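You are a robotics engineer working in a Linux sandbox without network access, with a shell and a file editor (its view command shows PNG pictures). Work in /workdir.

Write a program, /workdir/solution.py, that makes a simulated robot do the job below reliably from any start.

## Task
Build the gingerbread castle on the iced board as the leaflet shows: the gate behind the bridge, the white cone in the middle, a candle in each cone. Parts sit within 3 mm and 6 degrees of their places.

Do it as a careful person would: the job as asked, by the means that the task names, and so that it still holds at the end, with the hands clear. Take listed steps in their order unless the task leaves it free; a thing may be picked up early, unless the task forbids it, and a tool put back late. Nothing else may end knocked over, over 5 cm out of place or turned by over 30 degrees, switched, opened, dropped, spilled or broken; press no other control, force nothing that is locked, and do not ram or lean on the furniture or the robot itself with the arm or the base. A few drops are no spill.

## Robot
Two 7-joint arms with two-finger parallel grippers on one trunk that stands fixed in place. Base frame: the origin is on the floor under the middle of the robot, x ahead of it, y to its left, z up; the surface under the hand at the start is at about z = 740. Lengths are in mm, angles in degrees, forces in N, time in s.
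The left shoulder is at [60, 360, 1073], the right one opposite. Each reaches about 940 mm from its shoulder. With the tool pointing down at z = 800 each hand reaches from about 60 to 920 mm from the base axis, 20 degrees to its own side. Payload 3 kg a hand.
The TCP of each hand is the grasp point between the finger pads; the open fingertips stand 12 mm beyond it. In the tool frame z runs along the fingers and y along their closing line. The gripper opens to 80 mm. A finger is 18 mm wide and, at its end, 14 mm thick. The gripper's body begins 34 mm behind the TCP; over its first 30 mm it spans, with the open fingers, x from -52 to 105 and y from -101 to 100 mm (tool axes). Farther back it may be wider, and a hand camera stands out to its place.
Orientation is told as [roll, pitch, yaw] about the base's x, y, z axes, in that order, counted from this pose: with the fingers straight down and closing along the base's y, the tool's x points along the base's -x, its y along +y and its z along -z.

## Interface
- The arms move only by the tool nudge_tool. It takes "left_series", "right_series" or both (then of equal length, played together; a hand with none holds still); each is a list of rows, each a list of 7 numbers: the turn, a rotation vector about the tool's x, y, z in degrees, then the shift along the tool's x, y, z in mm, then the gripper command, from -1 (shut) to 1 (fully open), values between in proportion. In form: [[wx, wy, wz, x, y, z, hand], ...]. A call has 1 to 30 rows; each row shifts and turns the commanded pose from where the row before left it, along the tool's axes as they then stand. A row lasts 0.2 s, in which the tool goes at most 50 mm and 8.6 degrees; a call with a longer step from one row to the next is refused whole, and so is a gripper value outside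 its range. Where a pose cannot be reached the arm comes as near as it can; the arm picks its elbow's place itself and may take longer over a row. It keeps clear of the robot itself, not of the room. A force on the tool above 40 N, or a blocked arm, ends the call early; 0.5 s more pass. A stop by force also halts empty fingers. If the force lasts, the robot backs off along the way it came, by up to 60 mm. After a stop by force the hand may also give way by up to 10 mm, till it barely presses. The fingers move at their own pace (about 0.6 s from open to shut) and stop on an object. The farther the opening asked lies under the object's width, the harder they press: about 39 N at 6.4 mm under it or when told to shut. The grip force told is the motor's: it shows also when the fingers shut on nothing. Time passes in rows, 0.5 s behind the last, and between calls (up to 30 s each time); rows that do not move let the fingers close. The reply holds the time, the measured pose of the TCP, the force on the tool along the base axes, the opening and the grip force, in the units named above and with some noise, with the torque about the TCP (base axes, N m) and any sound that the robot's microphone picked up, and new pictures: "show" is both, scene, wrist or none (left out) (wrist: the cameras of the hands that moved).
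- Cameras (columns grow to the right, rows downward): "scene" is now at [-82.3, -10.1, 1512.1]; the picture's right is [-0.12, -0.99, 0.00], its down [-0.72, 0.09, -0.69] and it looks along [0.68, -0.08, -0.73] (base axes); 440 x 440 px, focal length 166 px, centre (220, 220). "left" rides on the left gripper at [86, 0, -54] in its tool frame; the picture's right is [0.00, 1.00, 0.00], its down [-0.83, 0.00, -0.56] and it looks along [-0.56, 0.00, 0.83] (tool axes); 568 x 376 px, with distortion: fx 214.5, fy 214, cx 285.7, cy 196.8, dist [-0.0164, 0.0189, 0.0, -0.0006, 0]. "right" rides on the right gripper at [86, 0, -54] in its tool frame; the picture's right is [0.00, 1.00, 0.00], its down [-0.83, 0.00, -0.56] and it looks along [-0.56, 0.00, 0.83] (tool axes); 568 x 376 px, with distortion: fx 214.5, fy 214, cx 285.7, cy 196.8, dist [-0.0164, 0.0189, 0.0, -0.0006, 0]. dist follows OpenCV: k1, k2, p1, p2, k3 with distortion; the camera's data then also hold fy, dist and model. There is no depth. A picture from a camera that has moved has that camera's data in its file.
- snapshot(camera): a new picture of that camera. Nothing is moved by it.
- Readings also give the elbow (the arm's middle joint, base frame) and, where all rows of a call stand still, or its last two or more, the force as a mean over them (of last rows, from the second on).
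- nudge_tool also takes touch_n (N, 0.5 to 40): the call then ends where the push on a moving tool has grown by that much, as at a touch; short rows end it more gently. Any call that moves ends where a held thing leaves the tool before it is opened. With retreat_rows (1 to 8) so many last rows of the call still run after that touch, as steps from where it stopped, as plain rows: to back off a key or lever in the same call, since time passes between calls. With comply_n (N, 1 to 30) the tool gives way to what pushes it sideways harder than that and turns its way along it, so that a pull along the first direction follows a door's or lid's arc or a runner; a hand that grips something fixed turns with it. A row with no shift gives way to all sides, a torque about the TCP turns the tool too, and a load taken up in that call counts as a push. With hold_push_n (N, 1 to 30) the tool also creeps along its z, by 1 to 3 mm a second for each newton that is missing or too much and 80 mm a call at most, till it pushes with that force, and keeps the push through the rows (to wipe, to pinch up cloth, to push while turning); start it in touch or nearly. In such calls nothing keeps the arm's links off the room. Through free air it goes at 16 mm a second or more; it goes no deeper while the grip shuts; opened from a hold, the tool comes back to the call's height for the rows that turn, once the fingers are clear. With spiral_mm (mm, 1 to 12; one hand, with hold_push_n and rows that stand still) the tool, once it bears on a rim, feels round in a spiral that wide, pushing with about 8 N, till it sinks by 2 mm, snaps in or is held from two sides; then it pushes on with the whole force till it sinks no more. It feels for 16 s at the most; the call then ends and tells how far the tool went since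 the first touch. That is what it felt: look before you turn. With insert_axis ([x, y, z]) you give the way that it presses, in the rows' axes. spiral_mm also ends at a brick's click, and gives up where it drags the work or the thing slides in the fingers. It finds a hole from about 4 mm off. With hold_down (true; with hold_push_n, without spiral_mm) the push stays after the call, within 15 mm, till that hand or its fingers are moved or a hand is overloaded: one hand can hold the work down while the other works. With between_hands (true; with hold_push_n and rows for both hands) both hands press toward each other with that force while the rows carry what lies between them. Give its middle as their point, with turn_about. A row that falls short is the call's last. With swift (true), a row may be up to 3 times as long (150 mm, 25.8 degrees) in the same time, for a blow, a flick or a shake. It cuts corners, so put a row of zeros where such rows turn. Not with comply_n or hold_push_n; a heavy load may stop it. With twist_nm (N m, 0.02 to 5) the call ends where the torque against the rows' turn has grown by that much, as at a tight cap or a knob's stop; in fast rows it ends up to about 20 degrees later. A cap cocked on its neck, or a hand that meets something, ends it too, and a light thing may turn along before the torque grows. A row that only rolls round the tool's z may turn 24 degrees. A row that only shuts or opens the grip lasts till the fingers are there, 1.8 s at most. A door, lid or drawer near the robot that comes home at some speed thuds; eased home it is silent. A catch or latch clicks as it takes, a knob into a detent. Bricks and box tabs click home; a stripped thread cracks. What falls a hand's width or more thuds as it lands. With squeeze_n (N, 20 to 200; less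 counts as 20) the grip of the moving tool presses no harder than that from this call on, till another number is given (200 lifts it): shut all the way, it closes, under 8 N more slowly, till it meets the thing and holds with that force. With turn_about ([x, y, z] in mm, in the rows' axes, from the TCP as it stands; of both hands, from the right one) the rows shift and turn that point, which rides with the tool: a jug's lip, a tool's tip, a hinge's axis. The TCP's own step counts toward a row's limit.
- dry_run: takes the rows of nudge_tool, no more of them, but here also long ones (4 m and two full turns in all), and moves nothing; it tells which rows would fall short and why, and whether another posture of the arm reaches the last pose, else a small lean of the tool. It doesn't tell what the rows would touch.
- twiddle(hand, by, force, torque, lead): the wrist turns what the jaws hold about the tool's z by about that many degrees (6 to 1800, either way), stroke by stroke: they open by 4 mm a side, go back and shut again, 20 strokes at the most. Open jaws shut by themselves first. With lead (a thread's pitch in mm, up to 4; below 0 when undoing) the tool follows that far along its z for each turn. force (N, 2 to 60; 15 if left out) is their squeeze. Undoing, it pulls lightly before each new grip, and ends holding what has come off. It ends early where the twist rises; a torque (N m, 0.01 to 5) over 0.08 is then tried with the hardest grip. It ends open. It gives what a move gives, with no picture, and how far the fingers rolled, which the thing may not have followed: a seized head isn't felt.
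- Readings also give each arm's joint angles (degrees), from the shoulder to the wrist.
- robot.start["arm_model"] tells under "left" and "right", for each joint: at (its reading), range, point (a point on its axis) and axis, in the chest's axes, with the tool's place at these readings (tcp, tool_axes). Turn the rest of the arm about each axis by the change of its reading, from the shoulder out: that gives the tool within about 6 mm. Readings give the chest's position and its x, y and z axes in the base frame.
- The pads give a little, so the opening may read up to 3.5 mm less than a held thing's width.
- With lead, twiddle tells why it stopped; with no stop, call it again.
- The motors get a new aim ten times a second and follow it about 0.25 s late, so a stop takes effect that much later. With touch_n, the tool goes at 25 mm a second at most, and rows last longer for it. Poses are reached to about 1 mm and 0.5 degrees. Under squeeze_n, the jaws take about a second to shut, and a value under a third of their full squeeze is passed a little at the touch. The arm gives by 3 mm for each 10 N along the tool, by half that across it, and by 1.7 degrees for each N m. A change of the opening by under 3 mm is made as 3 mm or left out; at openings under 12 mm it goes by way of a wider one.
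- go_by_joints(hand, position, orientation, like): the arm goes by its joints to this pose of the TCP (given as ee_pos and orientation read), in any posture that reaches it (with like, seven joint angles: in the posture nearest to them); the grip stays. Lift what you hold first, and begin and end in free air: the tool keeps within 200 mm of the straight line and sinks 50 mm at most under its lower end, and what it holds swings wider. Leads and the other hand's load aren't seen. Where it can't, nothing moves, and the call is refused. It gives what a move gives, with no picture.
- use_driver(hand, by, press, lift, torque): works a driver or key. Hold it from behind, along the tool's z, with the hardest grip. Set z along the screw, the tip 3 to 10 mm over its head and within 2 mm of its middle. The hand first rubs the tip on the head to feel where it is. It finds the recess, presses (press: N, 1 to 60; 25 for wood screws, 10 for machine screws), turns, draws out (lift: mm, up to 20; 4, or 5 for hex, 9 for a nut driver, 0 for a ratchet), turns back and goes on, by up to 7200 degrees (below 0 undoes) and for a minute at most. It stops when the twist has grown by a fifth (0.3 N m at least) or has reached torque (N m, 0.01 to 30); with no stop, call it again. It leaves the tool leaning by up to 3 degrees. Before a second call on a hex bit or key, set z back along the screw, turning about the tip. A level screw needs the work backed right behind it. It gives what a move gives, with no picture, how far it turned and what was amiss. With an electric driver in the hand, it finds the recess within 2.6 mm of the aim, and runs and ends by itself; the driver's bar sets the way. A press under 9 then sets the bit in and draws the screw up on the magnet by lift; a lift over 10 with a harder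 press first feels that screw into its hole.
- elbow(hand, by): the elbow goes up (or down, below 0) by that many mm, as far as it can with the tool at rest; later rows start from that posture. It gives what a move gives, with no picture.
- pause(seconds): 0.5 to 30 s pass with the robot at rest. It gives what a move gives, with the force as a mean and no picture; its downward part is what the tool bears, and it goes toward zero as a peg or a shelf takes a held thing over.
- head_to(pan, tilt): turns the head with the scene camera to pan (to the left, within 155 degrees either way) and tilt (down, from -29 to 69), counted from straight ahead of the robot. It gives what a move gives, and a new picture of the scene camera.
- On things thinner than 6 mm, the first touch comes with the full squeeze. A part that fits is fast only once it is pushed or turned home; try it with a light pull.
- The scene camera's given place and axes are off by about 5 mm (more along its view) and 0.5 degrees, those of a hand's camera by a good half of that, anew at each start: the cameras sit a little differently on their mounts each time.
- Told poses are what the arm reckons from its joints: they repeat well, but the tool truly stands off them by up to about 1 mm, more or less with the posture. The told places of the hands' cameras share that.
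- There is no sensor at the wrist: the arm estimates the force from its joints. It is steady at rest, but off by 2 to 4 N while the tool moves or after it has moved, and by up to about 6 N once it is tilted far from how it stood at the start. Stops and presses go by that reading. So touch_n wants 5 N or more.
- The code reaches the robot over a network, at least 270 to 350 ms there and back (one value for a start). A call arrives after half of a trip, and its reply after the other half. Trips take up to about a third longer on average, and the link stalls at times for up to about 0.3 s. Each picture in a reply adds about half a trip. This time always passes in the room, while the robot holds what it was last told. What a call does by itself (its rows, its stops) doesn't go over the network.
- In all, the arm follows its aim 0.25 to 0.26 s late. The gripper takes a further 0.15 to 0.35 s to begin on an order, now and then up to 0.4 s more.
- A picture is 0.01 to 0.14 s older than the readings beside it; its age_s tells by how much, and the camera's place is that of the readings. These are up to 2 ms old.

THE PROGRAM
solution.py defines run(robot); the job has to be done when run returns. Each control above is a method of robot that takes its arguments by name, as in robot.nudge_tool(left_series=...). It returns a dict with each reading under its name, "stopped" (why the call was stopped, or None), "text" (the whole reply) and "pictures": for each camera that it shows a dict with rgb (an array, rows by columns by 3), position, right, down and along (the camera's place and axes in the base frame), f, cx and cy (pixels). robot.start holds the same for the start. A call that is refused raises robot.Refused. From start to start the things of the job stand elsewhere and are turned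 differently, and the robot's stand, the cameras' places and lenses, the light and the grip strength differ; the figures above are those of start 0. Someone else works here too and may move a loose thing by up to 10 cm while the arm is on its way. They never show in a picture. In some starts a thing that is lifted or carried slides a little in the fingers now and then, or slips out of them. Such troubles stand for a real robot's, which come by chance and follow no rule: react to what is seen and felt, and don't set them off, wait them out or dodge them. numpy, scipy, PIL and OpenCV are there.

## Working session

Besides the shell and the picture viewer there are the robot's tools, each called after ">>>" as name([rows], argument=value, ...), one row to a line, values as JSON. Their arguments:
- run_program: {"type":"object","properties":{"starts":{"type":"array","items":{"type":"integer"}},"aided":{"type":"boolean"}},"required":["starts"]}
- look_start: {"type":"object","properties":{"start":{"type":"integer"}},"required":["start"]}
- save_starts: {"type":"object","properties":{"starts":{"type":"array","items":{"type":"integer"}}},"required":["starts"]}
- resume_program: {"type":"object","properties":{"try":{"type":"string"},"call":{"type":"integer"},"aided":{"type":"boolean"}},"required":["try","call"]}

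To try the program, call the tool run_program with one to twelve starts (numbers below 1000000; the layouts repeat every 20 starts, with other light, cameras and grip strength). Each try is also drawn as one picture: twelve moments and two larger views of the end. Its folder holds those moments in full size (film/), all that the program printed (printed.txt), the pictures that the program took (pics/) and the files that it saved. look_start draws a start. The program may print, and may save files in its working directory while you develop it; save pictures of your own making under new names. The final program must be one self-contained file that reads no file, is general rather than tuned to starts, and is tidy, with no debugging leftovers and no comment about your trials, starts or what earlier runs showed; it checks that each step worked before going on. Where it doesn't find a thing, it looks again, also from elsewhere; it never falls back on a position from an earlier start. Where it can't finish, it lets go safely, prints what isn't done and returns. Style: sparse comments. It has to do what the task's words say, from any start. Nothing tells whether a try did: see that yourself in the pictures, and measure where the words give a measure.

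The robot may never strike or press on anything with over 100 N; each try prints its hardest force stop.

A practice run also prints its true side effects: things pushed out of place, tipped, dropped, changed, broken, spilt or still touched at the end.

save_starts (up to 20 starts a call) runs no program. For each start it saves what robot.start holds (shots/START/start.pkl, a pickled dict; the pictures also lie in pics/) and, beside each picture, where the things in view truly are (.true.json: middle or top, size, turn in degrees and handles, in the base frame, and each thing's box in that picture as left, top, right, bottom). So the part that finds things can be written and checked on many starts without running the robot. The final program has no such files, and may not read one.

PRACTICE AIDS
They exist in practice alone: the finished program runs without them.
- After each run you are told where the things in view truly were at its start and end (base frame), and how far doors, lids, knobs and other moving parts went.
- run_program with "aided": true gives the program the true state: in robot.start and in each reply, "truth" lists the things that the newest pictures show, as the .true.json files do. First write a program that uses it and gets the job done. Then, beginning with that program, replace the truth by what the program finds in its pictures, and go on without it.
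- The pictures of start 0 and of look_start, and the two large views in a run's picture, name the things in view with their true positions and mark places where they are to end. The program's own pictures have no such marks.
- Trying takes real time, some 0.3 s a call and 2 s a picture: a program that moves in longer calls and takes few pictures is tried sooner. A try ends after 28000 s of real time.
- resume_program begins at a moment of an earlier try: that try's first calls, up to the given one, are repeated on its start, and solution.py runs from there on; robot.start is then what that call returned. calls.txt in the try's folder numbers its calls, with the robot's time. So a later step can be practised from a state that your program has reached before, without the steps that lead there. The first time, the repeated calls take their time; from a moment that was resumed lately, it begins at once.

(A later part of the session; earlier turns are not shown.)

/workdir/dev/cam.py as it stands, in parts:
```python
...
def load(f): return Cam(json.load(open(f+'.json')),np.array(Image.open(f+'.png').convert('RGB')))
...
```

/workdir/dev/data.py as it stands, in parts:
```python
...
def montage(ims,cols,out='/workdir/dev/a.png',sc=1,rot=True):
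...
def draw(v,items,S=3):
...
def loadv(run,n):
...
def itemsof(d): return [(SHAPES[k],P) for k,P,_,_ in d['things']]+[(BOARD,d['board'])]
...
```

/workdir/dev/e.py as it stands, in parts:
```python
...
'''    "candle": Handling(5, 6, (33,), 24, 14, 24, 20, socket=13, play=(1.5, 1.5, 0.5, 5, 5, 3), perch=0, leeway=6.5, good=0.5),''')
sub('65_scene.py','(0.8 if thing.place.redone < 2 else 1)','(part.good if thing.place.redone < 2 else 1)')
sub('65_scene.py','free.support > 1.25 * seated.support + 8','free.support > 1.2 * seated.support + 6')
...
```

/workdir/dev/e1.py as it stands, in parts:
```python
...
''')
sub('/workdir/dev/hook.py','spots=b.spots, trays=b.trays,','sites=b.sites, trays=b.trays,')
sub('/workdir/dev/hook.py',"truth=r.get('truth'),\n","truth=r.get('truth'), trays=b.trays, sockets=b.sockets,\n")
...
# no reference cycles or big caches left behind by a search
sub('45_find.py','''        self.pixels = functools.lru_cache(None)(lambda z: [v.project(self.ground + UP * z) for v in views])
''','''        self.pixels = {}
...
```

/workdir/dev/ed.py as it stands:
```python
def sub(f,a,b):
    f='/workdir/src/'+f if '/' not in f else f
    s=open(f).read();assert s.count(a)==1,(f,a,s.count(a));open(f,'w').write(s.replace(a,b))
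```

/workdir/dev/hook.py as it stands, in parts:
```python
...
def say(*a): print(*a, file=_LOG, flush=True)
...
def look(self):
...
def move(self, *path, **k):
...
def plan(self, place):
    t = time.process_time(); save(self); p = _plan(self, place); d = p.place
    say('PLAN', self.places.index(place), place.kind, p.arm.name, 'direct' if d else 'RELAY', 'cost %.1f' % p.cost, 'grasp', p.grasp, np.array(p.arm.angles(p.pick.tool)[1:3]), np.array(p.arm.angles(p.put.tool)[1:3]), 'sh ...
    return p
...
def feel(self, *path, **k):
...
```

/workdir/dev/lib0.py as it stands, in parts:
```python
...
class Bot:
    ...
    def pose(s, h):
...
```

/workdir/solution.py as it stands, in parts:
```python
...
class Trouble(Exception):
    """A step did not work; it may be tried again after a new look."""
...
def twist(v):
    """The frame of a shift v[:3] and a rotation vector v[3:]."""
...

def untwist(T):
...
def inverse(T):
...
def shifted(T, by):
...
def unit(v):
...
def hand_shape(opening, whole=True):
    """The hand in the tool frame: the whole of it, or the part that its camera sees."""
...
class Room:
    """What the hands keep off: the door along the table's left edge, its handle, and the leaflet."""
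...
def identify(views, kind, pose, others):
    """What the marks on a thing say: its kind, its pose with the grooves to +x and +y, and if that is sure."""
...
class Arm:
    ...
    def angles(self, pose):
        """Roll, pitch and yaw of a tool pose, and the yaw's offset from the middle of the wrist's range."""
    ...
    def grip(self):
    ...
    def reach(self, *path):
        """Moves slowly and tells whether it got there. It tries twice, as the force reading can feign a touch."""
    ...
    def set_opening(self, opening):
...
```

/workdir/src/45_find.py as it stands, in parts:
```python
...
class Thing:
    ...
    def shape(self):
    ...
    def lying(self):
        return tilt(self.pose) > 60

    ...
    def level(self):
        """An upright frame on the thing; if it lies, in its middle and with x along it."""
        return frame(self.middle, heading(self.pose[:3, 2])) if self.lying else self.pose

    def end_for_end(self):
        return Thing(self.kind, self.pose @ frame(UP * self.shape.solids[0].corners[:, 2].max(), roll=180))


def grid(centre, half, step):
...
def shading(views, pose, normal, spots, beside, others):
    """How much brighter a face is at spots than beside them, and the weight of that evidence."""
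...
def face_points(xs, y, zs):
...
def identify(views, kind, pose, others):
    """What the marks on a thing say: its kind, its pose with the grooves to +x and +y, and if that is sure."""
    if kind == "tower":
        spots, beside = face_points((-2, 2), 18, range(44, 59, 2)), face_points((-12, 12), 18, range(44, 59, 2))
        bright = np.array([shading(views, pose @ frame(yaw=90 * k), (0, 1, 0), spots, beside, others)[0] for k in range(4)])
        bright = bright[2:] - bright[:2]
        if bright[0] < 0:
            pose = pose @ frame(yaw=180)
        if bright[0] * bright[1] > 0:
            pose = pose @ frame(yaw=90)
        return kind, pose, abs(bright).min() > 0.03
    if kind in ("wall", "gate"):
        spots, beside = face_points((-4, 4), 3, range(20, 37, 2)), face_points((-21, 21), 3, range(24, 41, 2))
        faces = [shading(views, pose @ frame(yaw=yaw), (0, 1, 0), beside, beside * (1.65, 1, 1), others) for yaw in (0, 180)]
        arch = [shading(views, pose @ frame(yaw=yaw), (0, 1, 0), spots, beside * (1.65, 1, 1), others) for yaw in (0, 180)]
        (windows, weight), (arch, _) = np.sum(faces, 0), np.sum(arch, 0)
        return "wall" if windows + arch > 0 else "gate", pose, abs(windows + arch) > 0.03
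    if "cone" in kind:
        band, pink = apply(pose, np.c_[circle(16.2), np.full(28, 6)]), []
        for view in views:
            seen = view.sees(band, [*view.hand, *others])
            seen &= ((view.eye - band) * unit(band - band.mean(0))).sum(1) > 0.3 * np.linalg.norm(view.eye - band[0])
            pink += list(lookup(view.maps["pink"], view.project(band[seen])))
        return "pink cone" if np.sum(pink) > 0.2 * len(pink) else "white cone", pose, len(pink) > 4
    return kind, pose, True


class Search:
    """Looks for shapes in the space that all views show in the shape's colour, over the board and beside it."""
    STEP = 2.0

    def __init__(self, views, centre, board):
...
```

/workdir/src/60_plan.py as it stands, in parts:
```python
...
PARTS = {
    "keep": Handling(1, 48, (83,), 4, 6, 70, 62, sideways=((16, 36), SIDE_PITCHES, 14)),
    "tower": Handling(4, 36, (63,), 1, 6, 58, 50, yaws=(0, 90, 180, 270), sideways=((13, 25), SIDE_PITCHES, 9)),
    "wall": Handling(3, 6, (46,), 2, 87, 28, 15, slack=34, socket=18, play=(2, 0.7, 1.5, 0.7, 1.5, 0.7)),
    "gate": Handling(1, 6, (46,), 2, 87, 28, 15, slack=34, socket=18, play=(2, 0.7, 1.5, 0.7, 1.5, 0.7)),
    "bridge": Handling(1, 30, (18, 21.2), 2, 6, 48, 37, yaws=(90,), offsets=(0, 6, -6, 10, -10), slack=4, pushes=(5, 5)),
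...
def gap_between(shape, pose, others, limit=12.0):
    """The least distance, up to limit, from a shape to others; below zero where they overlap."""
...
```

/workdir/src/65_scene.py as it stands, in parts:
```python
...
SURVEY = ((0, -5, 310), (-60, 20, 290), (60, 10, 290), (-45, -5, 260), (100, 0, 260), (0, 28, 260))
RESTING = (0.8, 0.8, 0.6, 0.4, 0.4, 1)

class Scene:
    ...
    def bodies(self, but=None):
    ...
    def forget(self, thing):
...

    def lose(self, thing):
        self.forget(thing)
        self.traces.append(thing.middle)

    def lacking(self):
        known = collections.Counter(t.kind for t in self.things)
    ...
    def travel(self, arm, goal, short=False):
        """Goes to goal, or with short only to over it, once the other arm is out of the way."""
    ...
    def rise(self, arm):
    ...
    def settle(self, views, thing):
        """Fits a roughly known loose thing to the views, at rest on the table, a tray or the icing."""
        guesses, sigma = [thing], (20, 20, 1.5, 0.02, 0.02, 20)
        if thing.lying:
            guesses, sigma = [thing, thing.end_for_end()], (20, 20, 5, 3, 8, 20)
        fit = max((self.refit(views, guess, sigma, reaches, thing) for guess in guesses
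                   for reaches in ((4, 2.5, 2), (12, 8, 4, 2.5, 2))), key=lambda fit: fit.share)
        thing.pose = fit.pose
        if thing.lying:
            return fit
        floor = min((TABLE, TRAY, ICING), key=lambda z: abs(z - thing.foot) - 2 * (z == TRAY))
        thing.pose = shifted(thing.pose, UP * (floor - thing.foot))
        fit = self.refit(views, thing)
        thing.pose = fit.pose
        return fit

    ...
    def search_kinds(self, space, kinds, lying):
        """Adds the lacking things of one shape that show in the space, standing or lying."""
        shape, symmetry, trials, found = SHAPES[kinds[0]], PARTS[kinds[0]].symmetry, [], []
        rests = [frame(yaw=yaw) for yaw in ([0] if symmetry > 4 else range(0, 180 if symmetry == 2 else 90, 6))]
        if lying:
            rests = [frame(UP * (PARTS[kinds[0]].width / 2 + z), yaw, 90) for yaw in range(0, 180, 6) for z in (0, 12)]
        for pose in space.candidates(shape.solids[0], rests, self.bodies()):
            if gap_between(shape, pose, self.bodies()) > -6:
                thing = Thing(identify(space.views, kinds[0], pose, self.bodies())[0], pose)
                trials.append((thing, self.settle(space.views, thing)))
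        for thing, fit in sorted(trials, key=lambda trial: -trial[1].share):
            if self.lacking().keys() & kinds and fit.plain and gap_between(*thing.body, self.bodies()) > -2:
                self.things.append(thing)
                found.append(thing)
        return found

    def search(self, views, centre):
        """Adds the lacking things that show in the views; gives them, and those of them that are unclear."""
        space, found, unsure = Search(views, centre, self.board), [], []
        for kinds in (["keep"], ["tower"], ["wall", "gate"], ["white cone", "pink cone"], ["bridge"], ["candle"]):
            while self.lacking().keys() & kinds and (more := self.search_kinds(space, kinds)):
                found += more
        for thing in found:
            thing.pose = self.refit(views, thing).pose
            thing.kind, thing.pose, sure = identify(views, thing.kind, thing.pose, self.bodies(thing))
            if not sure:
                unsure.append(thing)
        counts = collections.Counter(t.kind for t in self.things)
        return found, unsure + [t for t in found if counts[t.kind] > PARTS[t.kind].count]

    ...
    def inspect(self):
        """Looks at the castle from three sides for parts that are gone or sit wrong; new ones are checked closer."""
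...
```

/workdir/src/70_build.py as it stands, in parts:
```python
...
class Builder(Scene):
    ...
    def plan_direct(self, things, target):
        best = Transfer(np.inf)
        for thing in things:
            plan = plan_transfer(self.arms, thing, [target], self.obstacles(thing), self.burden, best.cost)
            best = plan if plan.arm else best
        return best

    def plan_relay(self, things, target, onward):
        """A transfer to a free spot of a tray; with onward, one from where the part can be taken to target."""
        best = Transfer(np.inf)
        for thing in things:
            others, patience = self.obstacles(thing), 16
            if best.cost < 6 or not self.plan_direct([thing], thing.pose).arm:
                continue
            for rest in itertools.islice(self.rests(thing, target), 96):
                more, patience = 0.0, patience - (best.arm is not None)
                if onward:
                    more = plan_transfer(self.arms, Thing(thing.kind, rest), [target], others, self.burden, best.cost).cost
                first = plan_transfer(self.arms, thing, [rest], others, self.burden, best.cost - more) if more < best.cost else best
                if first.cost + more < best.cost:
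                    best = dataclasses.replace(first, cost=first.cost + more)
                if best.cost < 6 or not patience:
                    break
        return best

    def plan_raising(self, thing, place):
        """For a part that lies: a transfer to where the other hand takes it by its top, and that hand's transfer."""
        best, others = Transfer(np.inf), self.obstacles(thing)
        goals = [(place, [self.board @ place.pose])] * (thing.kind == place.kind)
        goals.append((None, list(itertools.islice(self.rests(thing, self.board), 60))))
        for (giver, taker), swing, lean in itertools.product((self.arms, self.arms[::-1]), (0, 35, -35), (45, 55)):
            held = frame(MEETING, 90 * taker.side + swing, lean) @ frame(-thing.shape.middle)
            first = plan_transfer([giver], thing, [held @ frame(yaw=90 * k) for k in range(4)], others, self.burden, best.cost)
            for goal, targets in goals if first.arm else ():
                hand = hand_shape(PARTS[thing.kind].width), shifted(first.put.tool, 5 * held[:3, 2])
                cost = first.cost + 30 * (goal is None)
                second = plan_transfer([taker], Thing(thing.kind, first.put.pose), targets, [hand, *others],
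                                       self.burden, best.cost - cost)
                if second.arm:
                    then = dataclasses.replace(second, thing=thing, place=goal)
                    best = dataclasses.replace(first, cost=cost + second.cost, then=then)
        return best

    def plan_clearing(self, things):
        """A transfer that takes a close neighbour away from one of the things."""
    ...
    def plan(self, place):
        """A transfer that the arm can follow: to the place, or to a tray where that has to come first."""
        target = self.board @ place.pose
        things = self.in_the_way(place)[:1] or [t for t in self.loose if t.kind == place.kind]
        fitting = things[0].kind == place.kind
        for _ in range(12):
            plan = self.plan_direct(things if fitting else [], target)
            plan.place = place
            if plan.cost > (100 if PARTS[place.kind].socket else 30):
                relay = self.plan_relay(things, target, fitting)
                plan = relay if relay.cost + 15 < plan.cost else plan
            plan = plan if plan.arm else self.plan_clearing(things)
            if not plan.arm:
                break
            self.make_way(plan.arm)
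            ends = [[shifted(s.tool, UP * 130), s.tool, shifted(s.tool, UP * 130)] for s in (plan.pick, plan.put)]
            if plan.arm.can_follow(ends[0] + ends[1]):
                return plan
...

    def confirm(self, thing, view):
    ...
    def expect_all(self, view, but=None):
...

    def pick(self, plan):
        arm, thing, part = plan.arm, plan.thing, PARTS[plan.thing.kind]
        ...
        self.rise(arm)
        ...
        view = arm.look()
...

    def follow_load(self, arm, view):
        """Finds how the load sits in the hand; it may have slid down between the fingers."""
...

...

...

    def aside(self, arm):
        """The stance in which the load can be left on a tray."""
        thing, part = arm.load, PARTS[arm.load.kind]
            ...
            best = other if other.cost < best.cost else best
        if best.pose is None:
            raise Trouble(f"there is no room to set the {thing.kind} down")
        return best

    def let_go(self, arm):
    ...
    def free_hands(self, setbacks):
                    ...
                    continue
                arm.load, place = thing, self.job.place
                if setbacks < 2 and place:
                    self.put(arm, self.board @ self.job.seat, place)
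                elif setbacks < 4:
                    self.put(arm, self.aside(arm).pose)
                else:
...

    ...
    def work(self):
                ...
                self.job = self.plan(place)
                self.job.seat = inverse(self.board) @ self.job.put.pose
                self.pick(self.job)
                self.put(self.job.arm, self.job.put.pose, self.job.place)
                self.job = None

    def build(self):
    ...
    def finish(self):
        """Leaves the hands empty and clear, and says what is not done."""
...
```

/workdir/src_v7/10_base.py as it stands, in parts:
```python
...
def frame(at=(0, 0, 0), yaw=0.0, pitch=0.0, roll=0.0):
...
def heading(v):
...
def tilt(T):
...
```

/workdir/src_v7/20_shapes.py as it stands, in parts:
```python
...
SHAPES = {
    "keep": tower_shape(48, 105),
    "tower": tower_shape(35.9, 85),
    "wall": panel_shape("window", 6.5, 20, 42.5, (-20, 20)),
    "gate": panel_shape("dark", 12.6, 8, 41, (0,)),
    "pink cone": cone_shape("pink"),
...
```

```bash
cd /workdir && python3 - <<'E'
import sys; sys.path.insert(0,'dev')
from ed import sub
# ---- perception
sub('45_find.py','''    def end_for_end(self):
        return Thing(self.kind, self.pose @ frame(UP * self.shape.solids[0].corners[:, 2].max(), roll=180))
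''','')
sub('45_find.py','''        return frame(self.middle, heading(self.pose[:3, 2])) if self.lying else self.pose

''','''        return frame(self.middle, heading(self.pose[:3, 2])) if self.lying else self.pose


def end_for_end(kind, pose):
    return pose @ frame(UP * SHAPES[kind].solids[0].corners[:, 2].max(), roll=180)
''')
sub('45_find.py','''        return "pink cone" if np.sum(pink) > 0.2 * len(pink) else "white cone", pose, len(pink) > 4
''','''        return "pink cone" if np.sum(pink) > 0.2 * len(pink) else "white cone", pose, len(pink) > 4
    if kind == "candle" and tilt(pose) > LYING:
        def wick(end):
            spots, up = face_points((0,), 0, (58, 59, 60, 61)), end[2, :3]
            sides = [shading(views, end, up, spots, spots + s * np.cross(up, UP), others)[0] for s in (3, -3)]
            return max(min(sides), -max(sides))
        return kind, max((pose, end_for_end(kind, pose)), key=wick), True
''')
sub('45_find.py','return tilt(self.pose) > 60','return tilt(self.pose) > LYING')
sub('10_base.py','''UP = np''','''LYING = 60.0
UP = np''')
sub('65_scene.py','guesses, sigma = [thing, thing.end_for_end()], (20, 20, 5, 3, 8, 20)','guesses, sigma = [thing, Thing(thing.kind, end_for_end(thing.kind, thing.pose))], (20, 20, 5, 3, 8, 20)')
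sub('65_scene.py','''            if self.lacking().keys() & kinds and fit.plain and gap_between(*thing.body, self.bodies()) > -2:
''','''            plain = fit.plain and (fit.share > 0.5 or not lying)
            if self.lacking().keys() & kinds and plain and gap_between(*thing.body, self.bodies()) > -2:
''')
sub('65_scene.py','''        for kinds in (["keep"], ["tower"], ["wall", "gate"], ["white cone", "pink cone"], ["bridge"], ["candle"]):
            while self.lacking().keys() & kinds and (more := self.search_kinds(space, kinds)):
                found += more
''','''        for lying, kinds in itertools.product((False, True), FAMILIES):
            if not lying or self.traces and PARTS[kinds[0]].side_grasps:
                while self.lacking().keys() & kinds and (more := self.search_kinds(space, kinds, lying)):
                    found += more
''')
sub('65_scene.py','''RESTING = ''','''FAMILIES = (["keep"], ["tower"], ["wall", "gate"], ["white cone", "pink cone"], ["bridge"], ["candle"])
RESTING = ''')
E
sed -n '/    def confirm/,/    def follow_load/p' src/70_build.py | head -5
```

```text
    def confirm(self, thing, view):
        near = self.refit([view], thing, (0.5, 0.5, 0.5, 0.02, 0.02, 0.7), (3, 2))
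        wide = self.refit([view], thing, (3, 3, 0.6, 0.02, 0.02, 1.5), (8, 4, 2.5, 2))
        fit = wide if wide.share > near.share + 0.1 else near
        if fit.extent > 12:
```

```bash
cd /workdir && python3 - <<'E'
import sys,re; sys.path.insert(0,'dev')
from ed import sub
sub('65_scene.py','''            if not lying or self.traces and PARTS[kinds[0]].side_grasps:
''','''            if not lying or PARTS[kinds[0]].side_grasps and len(self.sites) == 2:
''')
sub('65_scene.py','''    def lose(self, thing):
        self.forget(thing)
        self.traces.append(thing.middle)
''','''    def lose(self, thing):
        if all(arm.load is not thing for arm in self.arms):
            self.forget(thing)
            self.traces.append(thing.middle)
''')
s=open('src/70_build.py').read()
a=s.index('    def pick(self, plan):');b=s.index('    def follow_load(')
s=s[:a]+'''    def grip(self, arm, thing, grasp, away):
        """Goes for a thing, from that far away, and shuts the hand on it."""
        part, view = PARTS[thing.kind], arm.look()
        self.confirm(thing, view)
        self.expect_all(view, thing)
        goal, thin = thing.pose @ grasp, thing.lying and thing.kind == "candle"
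        if thin and (pose := identify([view], thing.kind, thing.pose, [])[1]) is not thing.pose:
            thing.pose = pose
            raise Trouble("the candle lies the other way round")
        try:
            if not arm.reach(shifted(goal, away - 10 * unit(away)), goal):
                self.lose(thing)
                raise Trouble(f"the hand met something on its way to the {thing.kind}")
            self.confirm(thing, arm.look())
            if np.linalg.norm((thing.pose @ grasp - arm.tool)[:3, 3]) > 4:
                raise Trouble(f"the {thing.kind} is not between the fingers")
            if thin:  # only fingertips that touch the ground get round it
                arm.feel(shifted(arm.tool, -UP * 8), pace=1)
            off = untwist(inverse(arm.tool) @ thing.pose @ grasp)
            arm.set_opening(0)
            if abs(arm.opening - part.width + 1) > 3:
                self.lose(thing)
                raise Trouble(f"the {thing.kind} was not gripped")
        except Trouble:
            arm.set_opening(part.before)
            arm.move(shifted(arm.tool, away), pace=15)
            raise
        arm.load, arm.hold = thing, twist(off * (1, 0, 1, 0, 1, 0)) @ inverse(grasp)

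    def pick(self, plan):
        arm, thing, tool = plan.arm, plan.thing, plan.pick.tool
        thing.pose = plan.pick.pose
        self.rise(arm)
        arm.asked = PARTS[thing.kind].before
        away = UP * (max(thing.top + 32, *(t.top + 22 for t in self.loose)) - tool[2, 3])
        self.travel(arm, shifted(tool, away))
        self.grip(arm, thing, inverse(thing.pose) @ tool, away)
        arm.move(shifted(arm.tool, UP * 20), pace=8)

    def hand_over(self, first, second):
        giver, taker, thing = first.arm, second.arm, first.thing
        self.travel(giver, first.put.tool)
        self.follow_load(giver, giver.look())
        thing.pose = thing.pose @ inverse(first.put.pose) @ second.pick.pose
        grasp, away = inverse(second.pick.pose) @ second.pick.tool, 70 * thing.pose[:3, 2]
        taker.asked = PARTS[thing.kind].before
        taker.move(*(shifted(thing.pose @ grasp, k * away) for k in (2, 1)))
        self.grip(taker, thing, grasp, away)
        giver.load, self.job = None, second
        giver.set_opening(PARTS[thing.kind].after)
        taker.move(shifted(taker.tool, away), pace=10)

'''+s[b:]
open('src/70_build.py','w').write(s)
sub('70_build.py','''    def aside(self, arm):
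        """The stance in which the load can be left on a tray."""''','''    def deliver(self):
        if self.job.then:
            self.hand_over(self.job, self.job.then)
        self.put(self.job.arm, self.board @ self.job.seat, self.job.place)
        self.job = None

    def aside(self, arm):
        """The stance in which the load can be left on a tray; if there is none, the one in which it was taken."""''')
sub('70_build.py','''        if best.pose is None:
            raise Trouble(f"there is no room to set the {thing.kind} down")
        return best
''','''        return self.job.pick if best.pose is None else best
''')
sub('70_build.py','''                arm.load, place = thing, self.job.place
                if setbacks < 2 and place:
                    self.put(arm, self.board @ self.job.seat, place)
                elif setbacks < 4:
''','''                arm.load = thing
                if setbacks < 2:
                    self.deliver()
                elif setbacks < 4 and not self.job.then:
''')
sub('70_build.py','''                self.job.seat = inverse(self.board) @ self.job.put.pose
                self.pick(self.job)
                self.put(self.job.arm, self.job.put.pose, self.job.place)
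                self.job = None
''','''                last = self.job.then or self.job
                last.seat = inverse(self.board) @ last.put.pose
                self.pick(self.job)
                self.deliver()
''')
sub('70_build.py','''            plan = plan if plan.arm else self.plan_clearing(things)
''','''            for thing in things:
                plan = self.plan_raising(thing, place) if thing.lying and not plan.arm else plan
            plan = plan if plan.arm else self.plan_clearing(things)
''')
sub('70_build.py','''            if best.cost < 6 or not self.plan_direct([thing], thing.pose).arm:''','''            if best.cost < 6 or thing.lying or not self.plan_direct([thing], thing.pose).arm:''')
sub('70_build.py','hand = hand_shape(PARTS[thing.kind].width), shifted','hand = hand_shape(PARTS[thing.kind].after), shifted')
sub('/workdir/dev/hook.py',"'direct' if d else 'RELAY'","'direct' if d else 'RAISE %s g%d %s' % (p.then.place is not None, p.then.grasp, np.array(p.then.arm.angles(p.then.pick.tool))) if p.then else 'RELAY'")
E
cat > dev/resume.py <<'E'


# ================================================================ resuming / drop experiments
import glob
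def restored(robot, run_, clock):
    if 'left' not in (robot.start.get('pictures') or {}) or 'right' not in robot.start['pictures']:
        robot.start['pictures'] = pickle.load(open('/workdir/shots/0/start.pkl', 'rb'))['pictures']
    b = Builder(robot); _LAST['r'] = robot.start
    f = [f for f in sorted(glob.glob(f'/workdir/runs/{run_}/s/*.pkl')) if float(f.split('/')[-1][:-4]) <= clock + .1][-1]
    d = pickle.load(open(f, 'rb')); b.board, b.sites, b.trays, b.traces, b.sockets = d['board'], d['sites'], d['trays'], d['traces'], d['sockets']
    b.room = Room.__new__(Room); vars(b.room).update(d['room'])
    for a, (m, bal, asked) in zip(b.arms, d['arms']): a.mount, a.balance, a.asked, a.room = m, bal, asked, b.room
    for k, P, pl in d['things']:
        t = Thing(k, P); b.things.append(t)
        if pl is not None: t.place = b.places[pl]; t.place.thing = t
    return b
DROPS = []
_pick = Builder.pick
def pick(self, plan):
    _pick(self, plan); arm = plan.arm
    if DROPS and DROPS[0][0] == plan.thing.kind and not plan.then:
        _, up, turn, side = DROPS.pop(0)
        T = shifted(arm.tool, UP * (up - 20)); arm.move(T, pace=20)
        T = shifted(T, side); T[:3, :3] = T[:3, :3] @ frame(pitch=turn)[:3, :3]; arm.move(T, pace=20)
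        load, arm.load = arm.load, None; arm.set_opening(PARTS[load.kind].before); say('DROP', load.kind, arm.tool[:3, 3])
        arm.move(shifted(arm.tool, UP * 50)); arm.load = load; arm.set_opening(0)
Builder.pick = pick
class Enough(Exception): pass
def finishing(b, n):
    put = Builder.put
    def counted(self, *a):
        put(self, *a)
        if n and not DROPS and sum(p.thing is not None for p in b.places) >= n: raise Enough
    Builder.put = counted
    try: b.build(); b.finish()
    except Enough: b.inspect(); print('enough')
    except Exception: say(traceback.format_exc()); print(traceback.format_exc()[-600:])
    print('calls', _N, 'clock', _LAST['r']['clock'])
E
cat > dev/r1.py <<'E'
def run(robot):
    b = restored(robot, '018_start142', 263)
    b.lose([t for t in b.loose if t.kind == 'tower'][0]); b.arms[1].asked = 0
    finishing(b, 5)
E
cat src/[0-9]*.py dev/hook.py dev/resume.py dev/r1.py > solution.py; python3 -m py_compile solution.py
```

```text
(no output)
```

>>> resume_program(try="018_start142", call=113, aided=true)

```text
start 142: the program ran to its end; ended at 538 s after 115 calls; force stops 0; side effects: none; picture: runs/020_start142/film.png
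truly, at the start (base frame, mm): iced cake board middle [648.0, -26.0, 749.0], turned -94.0 degrees; big gingerbread tower middle [725.0, 267.0, 800.0], turned -93.0 degrees; grooved gingerbread tower middle [729.0, 356.0, 790.0], turned -93.0 degrees; grooved gingerbread tower middle [720.0, 177.0, 790.0], turned -93.0 degrees; grooved gingerbread tower middle [649.0, 360.0, 790.0], turned -3.0 degrees; grooved gingerbread tower middle [641.0, 180.0, 790.0], turned 87.0 degrees; gingerbread gate panel middle [663.0, -311.0, 777.0], turned -90.0 degrees; gingerbread window panel middle [721.0, -310.0, 777.0], turned -90.0 degrees; gingerbread window panel middle [605.0, -311.0, 777.0], turned -90.0 degrees; gingerbread window panel middle [547.0, -312.0, 777.0], turned -90.0 degrees; pink wafer cone middle [572.0, 364.0, 769.0], turned -93.0 degrees; birthday candle middle [481.0, -232.0, 772.0], turned -90.0 degrees; pink wafer cone middle [564.0, 184.0, 769.0], turned -93.0 degrees; birthday candle middle [481.0, -272.0, 772.0], turned -90.0 degrees; pink wafer cone middle [499.0, 367.0, 769.0], turned -93.0 degrees; birthday candle middle [481.0, -312.0, 772.0], turned -90.0 degrees
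truly, at the end (base frame, mm): iced cake board middle [648.0, -26.0, 749.0], turned -94.0 degrees; big gingerbread tower middle [671.0, -28.0, 808.0], turned -94.0 degrees; grooved gingerbread tower middle [737.0, 29.0, 798.0], turned 176.0 degrees; grooved gingerbread tower middle [853.0, 217.0, 758.0], turned -83.0 degrees; grooved gingerbread tower middle [613.0, 39.0, 798.0], turned -94.0 degrees; grooved gingerbread tower middle [728.0, -94.0, 798.0], turned 86.0 degrees; gingerbread gate panel middle [663.0, -311.0, 777.0], turned -90.0 degrees; gingerbread window panel middle [721.0, -310.0, 777.0], turned -90.0 degrees; gingerbread window panel middle [605.0, -311.0, 777.0], turned -90.0 degrees; gingerbread window panel middle [547.0, -312.0, 777.0], turned -90.0 degrees; pink wafer cone middle [572.0, 364.0, 769.0], turned -93.0 degrees; birthday candle middle [481.0, -232.0, 772.0], turned -90.0 degrees; pink wafer cone middle [564.0, 184.0, 769.0], turned -93.0 degrees; birthday candle middle [481.0, -272.0, 772.0], turned -90.0 degrees; pink wafer cone middle [499.0, 367.0, 769.0], turned -93.0 degrees; birthday candle middle [481.0, -312.0, 772.0], turned -90.0 degrees
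Setback: the tower is not where it was.
Setback: the tower is not where it was.
Setback: the tower is not where it was.
Setback: the tower is not where it was.
Setback: the tower is not where it was.
Not done, not in place: 1 x tower, 1 x gate, 3 x wall, 1 x bridge, 4 x pink cone, 1 x white cone, 5 x candle
calls [107, 31] clock 537.8
```

```bash
cd /workdir && head -48 runs/020_start142/log.txt | cut -c1-200
```

```text
  look 1 left [619.1 204.7 952.5] [  0.1  -5.  -15.5] open 80.2 t=270 elb [ 198.  312. 1365.]
  look 2 left [718.8 184.1 960.5] [  0.2  19.9 -75.4] open 80.2 t=274 elb [ 299.  273. 1278.]
  look 3 left [690.9 145.8 954.6] [ 0.  10.2 44.4] open 80.2 t=280 elb [ 273.  274. 1305.]
  search 2.3s [('tower', 750, 176, 771, -81, 98)] unsure []
PLAN 1 tower left direct cost 0.0 grasp 0 [ 0.  -2.7] [  0.  -94.5] short 0.0 0.1s
  look 4 left [648.3 360.6 869.5] [ 0.  -0.1 -2.7] open 57.0 t=289 elb [ 260.  334. 1330.]
      fit tower [-0.1 -0.6  0.2  0.  -0.   0. ] q0.86 n133 sd [0.2 0.1 0.3 0.  0.  0.4] T(d[ 0.4  0.2 -0.7] yaw-3 tilt0)
      fit tower [-0.2 -0.6  0.3 -0.   0.  -0. ] q0.87 n133 sd [0.3 0.1 0.3 0.  0.  0.5] T(d[ 0.4  0.2 -0.8] yaw-3 tilt0)
    feel False err [-1.   0.2  0.8] [-0.  -0.1 -0.1] F [-0.2, -0.3, 0.8]
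  look 5 left [647.5 360.  808. ] [ 0.  -0.1 -2.7] open 57.0 t=294 elb [ 292.  330. 1301.]
      fit tower [-0.4  0.2  0.3 -0.  -0.   0. ] q0.86 n109 sd [0.2 0.1 0.1 0.  0.  0.4] T(d[ 0.8  0.  -1. ] yaw-3 tilt0)
      fit tower [-0.6  0.2  0.4 -0.  -0.   0.1] q0.87 n109 sd [0.2 0.1 0.1 0.  0.  0.4] T(d[ 0.9 -0.  -1.1] yaw-3 tilt0)
  look 6 left [614.3  40.4 965.4] [ -0.1   0.  -94.2] open 36.1 t=306 elb [ 226.  258. 1335.]
      fit tower [ 0.1  0.   0.   0.  -0.1  0.1] q0.88 n91 sd [0.2 0.2 0.2 0.2 0.2 0.4] T(d[-0.2  0.3 -0.4] yaw-94 tilt0)
      fit board [-0.1 -0.4  0.7 -0.1  0.   0.2] q0.84 n462 sd [0.2 0.1 0.2 0.1 0.1 0.1] T(d[-1.   0.1 -0.7] yaw-94 tilt0)
    feel False err [-0.3 -0.  -0.1] [ 0.   0.1 -0.1] F [-0.9, -1.1, -0.8]
  look 7 left [613.4  39.4 834.1] [ -0.1   0.  -94.2] open 36.1 t=311 elb [ 270.  232. 1288.]
      fit tower [ 0.1 -0.1 -0.  -0.  -0.1  0. ] q0.86 n91 sd [0.2 0.2 0.2 0.1 0.3 0.4] T(d[-0.3 -0.7 -0.1] yaw-94 tilt0)
      fit board [-0.2 -0.4  0.5 -0.   0.   0.2] q0.75 n247 sd [0.1 0.1 0.2 0.1 0.1 0.1] T(d[-0.6 -0.1 -0.5] yaw-94 tilt0)
    feel False err [ 0.3 -0.5  0.4] [0.1 0.1 0.1] F [-1.6, -0.4, -1.0]
    near err [ 0.2 -0.4 -0.3] [0.1 0.1 0.1]
    stop left stopped in row 6 (left hand): touch [] [-0.5, -0.9, -0.3] t=316 [613.1  40.  815.9] open 36.1
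    feel True err [-0.   0.5  1.4] [-0.4 -0.4  0.1] F [-0.5, -0.9, -0.3]
  look 8 left [613.1  40.2 877.6] [  0.4  -0.5 -94.2] open 50.2 t=321 elb [ 255.  244. 1308.]
      fit board [ 0.1  0.1  0.6 -0.  -0.  -0. ] q0.77 n556 sd [0.1 0.1 0.2 0.1 0.1 0.1] T(d[-0.7  0.  -0.6] yaw-94 tilt0)
PLAN 2 tower left RAISE True g25 [  -0.    25.   -55.  -139.9] cost 49.6 grasp 9 [8.6 9.1] [-35. -55.] short 0.0 0.7s
  look 9 left [764.3 178.9 832.1] [1.1 8.6 9.4] open 58.1 t=332 elb [ 351.  269. 1190.]
      fit tower [-0.1  0.   0.1  0.  -0.  -0.2] q0.83 n104 sd [0.3 0.1 0.3 0.  0.  0.2] T(d[-0.7 -0.1  0.4] yaw-81 tilt100)
      fit tower [-0.2  0.   0.2  0.  -0.  -0.2] q0.84 n104 sd [0.4 0.1 0.4 0.  0.  0.2] T(d[-0.6 -0.1  0.4] yaw-81 tilt100)
    feel False err [0.3 0.5 0. ] [-0.2 -0.1 -0.1] F [-1.0, -0.6, 0.7]
  look 10 left [764.3 179.1 777.5] [1.6 8.5 9. ] open 58.1 t=337 elb [ 361.  266. 1160.]
      fit tower [ 0.2 -0.1  0.4  0.   0.   0.1] q0.82 n81 sd [0.3 0.1 0.2 0.  0.  0.2] T(d[-0.9 -0.1  0. ] yaw-81 tilt100)
      fit tower [ 0.3 -0.1  0.4  0.   0.   0.1] q0.82 n81 sd [0.3 0.1 0.2 0.  0.  0.2] T(d[-1.  -0.1  0. ] yaw-81 tilt100)
  look 11 left [450.7  27.9 997.9] [ -0.4 -35.  -54.7] open 36.1 t=348 elb [  91.  325. 1396.]
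      fit tower [-0.  -0.1 -0.1 -0.1 -0.   0.1] q0.90 n81 sd [0.1 0.2 0.2 0.3 0.2 0.4] T(d[ 0.  -0.  -0.8] yaw-145 tilt56)
  look 12 right [ 509.7  -55.8 1060.2] [ -0.6  24.9 -54.9] open 58.1 t=354 elb [ 146. -321. 1386.]
      fit tower [-0.8  0.1  0.  -0.  -0.   0. ] q0.78 n133 sd [0.1 0.3 0.2 0.  0.  0.4] T(d[-0.7 -0.3 -0.8] yaw-145 tilt56)
      fit tower [-0.8  0.2  0.  -0.   0.   0.3] q0.79 n133 sd [0.1 0.4 0.2 0.  0.  0.5] T(d[-0.8 -0.3 -0.7] yaw-145 tilt56)
    feel False err [ 0.9  0.1 -0.2] [-0.2  0.2  0.2] F [-0.3, -1.2, 0.7]
  look 13 right [ 478.3   -8.6 1020. ] [ -0.2  25.3 -55.3] open 58.1 t=359 elb [ 152. -310. 1382.]
      fit tower [ 0.1  0.1 -0.  -0.   0.   0.1] q0.07 n67 sd [0.2 0.4 0.5 0.  0.  0.7] T(d[-0.6 -0.2 -0.7] yaw-145 tilt56)
      fit tower [ 0.1  0.4 -0.  -0.   0.   0. ] q0.07 n67 sd [0.4 0.8 0.6 0.  0.  1.5] T(d[-0.8 -0.  -0.5] yaw-145 tilt56)
TROUBLE the tower is not where it was call 44
  look 14 left [452.2  26.4 998.3] [  0.1 -34.8 -55.4] open 36.1 t=371 elb [  92.  324. 1396.]
      fit tower [ 0.  -0.1 -0.1 -0.1 -0.1  0. ] q0.90 n81 sd [0.1 0.2 0.2 0.3 0.2 0.4] T(d[-0.3  0.7 -0.1] yaw-145 tilt56)
  look 15 right [ 511.6  -58.4 1059.8] [  0.1  25.  -55.2] open 58.1 t=376 elb [ 145. -321. 1386.]
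      fit tower [-0.8  0.  -0.1 -0.  -0.  -0. ] q0.77 n133 sd [0.1 0.3 0.2 0.  0.  0.4] T(d[-0.9  0.3 -0.1] yaw-145 tilt56)
      fit tower [-0.8  0.1 -0.1 -0.   0.   0.2] q0.78 n133 sd [0.1 0.3 0.2 0.  0.  0.5] T(d[-0.9  0.3 -0. ] yaw-145 tilt56)
```

```bash
cd /workdir && cat > dev/t.py <<'E'
exec(open('dev/data.py').read())
ims=[]
for n in (10,11,12,13):
    v,d=loadv('020_start142',n)
    ims.append(draw(v,itemsof(d),1))
montage(ims,2,sc=1.3)
E
python3 dev/t.py; tail -22 runs/020_start142/log.txt | grep -v "  fit" | cut -c1-200
```

```text
  look 26 left [451.1  28.  997.6] [  0.5 -35.1 -55.5] open 36.1 t=475 elb [  94.  327. 1396.]
  look 27 right [ 509.9  -57.2 1059.8] [  0.4  25.  -55.2] open 58.1 t=480 elb [ 143. -321. 1386.]
    feel False err [-0.1  0.   0.2] [-0.   0.1  0.1] F [-0.2, -0.6, -0.6]
  look 28 right [ 478.3  -10.2 1019.8] [  0.4  25.  -55.2] open 58.1 t=485 elb [ 148. -309. 1383.]
TROUBLE the tower is not where it was call 96
  look 29 left [451.   26.9 998.1] [ -0.  -34.7 -55.2] open 36.1 t=497 elb [  93.  327. 1396.]
  look 30 right [ 510.7  -58.5 1059.2] [  0.3  25.1 -54.9] open 58.1 t=503 elb [ 144. -321. 1386.]
    feel False err [-0.3  0.7 -0.3] [0.  0.1 0.4] F [-1.0, -0.8, 1.3]
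  look 31 right [ 478.1  -10.4 1019.7] [ -0.2  25.4 -55.6] open 58.1 t=508 elb [ 149. -309. 1383.]
TROUBLE the tower is not where it was call 106
    stop left stopped in row 6 (left hand): touch [] [-1.9, -1.0, 0.9] t=532 [819.6 213.4 766.7] open 36.1
    feel True err [-0.9  0.8 26.7] [-0.1 -0.1  0. ] F [-1.9, -1.0, 0.9]
```

View /workdir/dev/a.png

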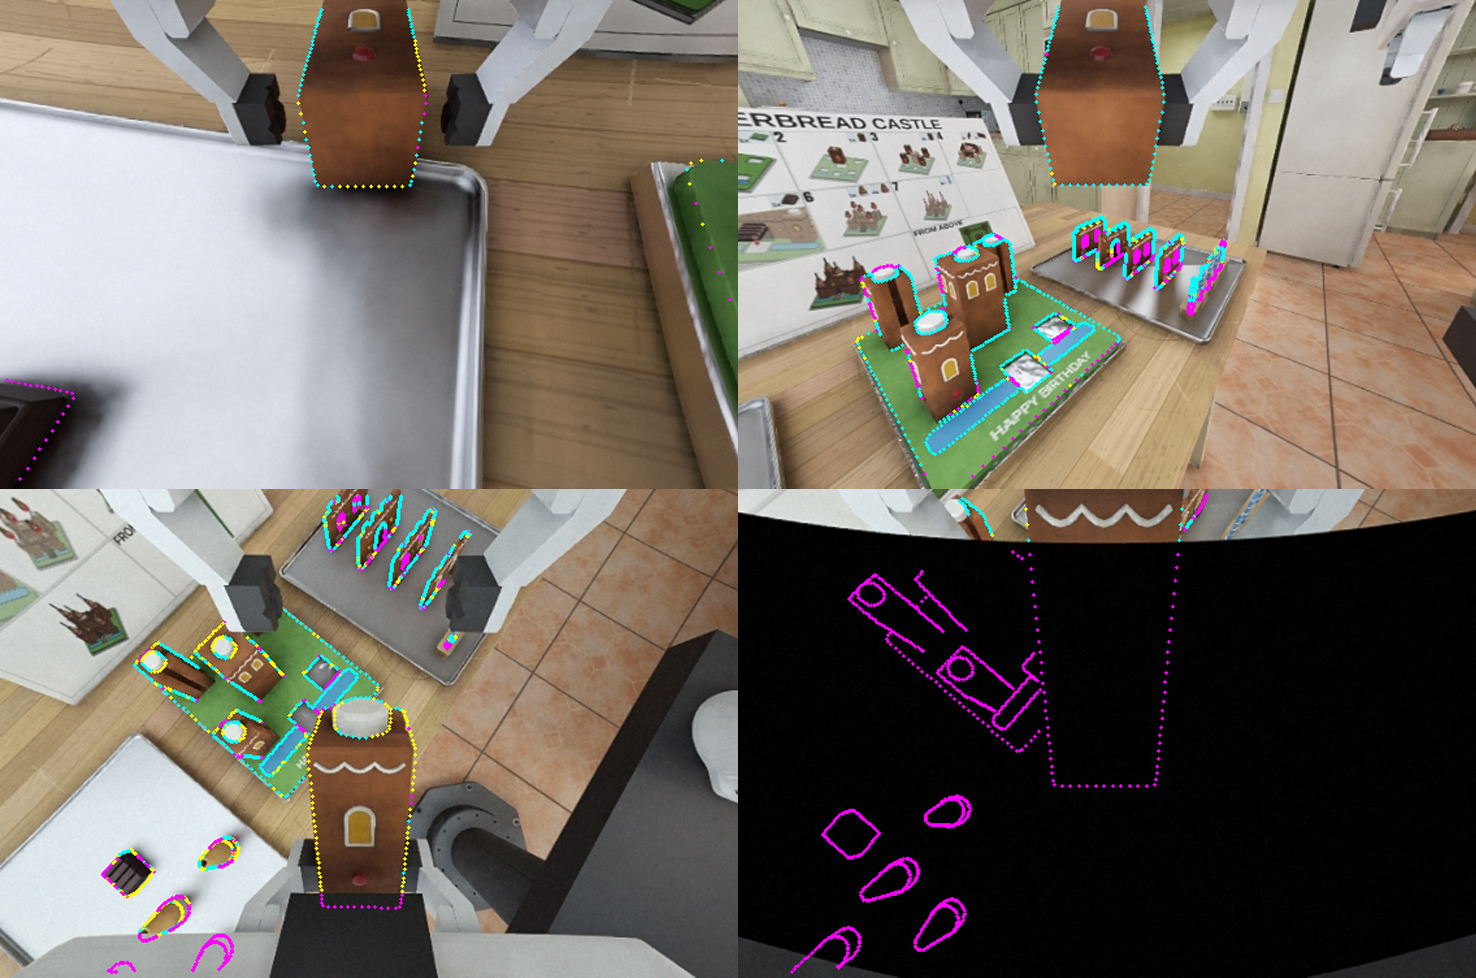

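```bash
cd /workdir && grep -v "  fit" runs/020_start142/log.txt | sed -n '28,62p' | cut -c1-170
```

```text
    feel False err [-0.1 -0.6  0.4] [ 0.  -0.3 -0.1] F [-0.7, -1.1, 0.4]
  look 16 right [ 478.6  -11.2 1021. ] [  0.1  25.1 -55.2] open 58.1 t=382 elb [ 149. -310. 1383.]
TROUBLE the tower is not where it was call 54
    stop left stopped in row 6 (left hand): touch [] [-0.9, 0.1, -0.1] t=406 [764.3 179.3 777.5] open 36.1
    feel True err [ 0.2 -0.1 37.5] [-0.1 -0.4 -0.6] F [-0.9, 0.1, -0.1]
  look 17 left [694.4 208.9 952.6] [ -0.1  -5.2 -13.5] open 80.2 t=412 elb [ 250.  305. 1333.]
  look 18 left [783.7 214.5 965.3] [  0.1  13.9 -67.3] open 80.2 t=417 elb [ 341.  288. 1224.]
  look 19 left [766.1 153.4 955.2] [ 0.  10.1 46.3] open 80.2 t=422 elb [ 328.  276. 1240.]
  search 1.9s [('tower', 749, 177, 773, -80, 99)] unsure []
PLAN 2 tower left RAISE True g17 [  -0.    35.   -55.  -139.9] cost 54.6 grasp 13 [9.2 9.7] [-35. -55.] short 0.0 0.8s
  look 20 left [774.8 182.7 831.9] [1.9 9.1 9.8] open 57.0 t=432 elb [ 359.  278. 1175.]
TROUBLE the tower is not where it was call 73
  look 21 left [691.8 209.2 952.7] [  0.3  -5.2 -13.2] open 80.2 t=437 elb [ 248.  305. 1334.]
  look 22 left [782.5 214.7 965. ] [ -0.2  14.1 -67.5] open 80.2 t=442 elb [ 340.  288. 1224.]
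  look 23 left [765.3 154.4 955.1] [-0.2 10.2 46.7] open 80.2 t=447 elb [ 326.  276. 1242.]
  search 2.0s [('tower', 807, 210, 757, -83, 89)] unsure []
PLAN 2 tower left RAISE True g25 [  -0.    25.   -55.  -139.9] cost 53.7 grasp 9 [-0.6  6.9] [-35. -55.] short 0.0 0.8s
  look 24 left [821.  212.  832.6] [-0.5 -0.6  6.9] open 57.0 t=457 elb [ 365.  289. 1165.]
    feel False err [-0.3  1.1 -0.1] [-0.1 -0.   0.3] F [-0.8, -1.4, -0.6]
  look 25 left [820.5 212.9 767. ] [-0.5 -0.6  6.9] open 57.0 t=462 elb [ 374.  289. 1125.]
  look 26 left [451.1  28.  997.6] [  0.5 -35.1 -55.5] open 36.1 t=475 elb [  94.  327. 1396.]
  look 27 right [ 509.9  -57.2 1059.8] [  0.4  25.  -55.2] open 58.1 t=480 elb [ 143. -321. 1386.]
    feel False err [-0.1  0.   0.2] [-0.   0.1  0.1] F [-0.2, -0.6, -0.6]
  look 28 right [ 478.3  -10.2 1019.8] [  0.4  25.  -55.2] open 58.1 t=485 elb [ 148. -309. 1383.]
TROUBLE the tower is not where it was call 96
  look 29 left [451.   26.9 998.1] [ -0.  -34.7 -55.2] open 36.1 t=497 elb [  93.  327. 1396.]
  look 30 right [ 510.7  -58.5 1059.2] [  0.3  25.1 -54.9] open 58.1 t=503 elb [ 144. -321. 1386.]
    feel False err [-0.3  0.7 -0.3] [0.  0.1 0.4] F [-1.0, -0.8, 1.3]
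  look 31 right [ 478.1  -10.4 1019.7] [ -0.2  25.4 -55.6] open 58.1 t=508 elb [ 149. -309. 1383.]
TROUBLE the tower is not where it was call 106
    stop left stopped in row 6 (left hand): touch [] [-1.9, -1.0, 0.9] t=532 [819.6 213.4 766.7] open 36.1
    feel True err [-0.9  0.8 26.7] [-0.1 -0.1  0. ] F [-1.9, -1.0, 0.9]
```

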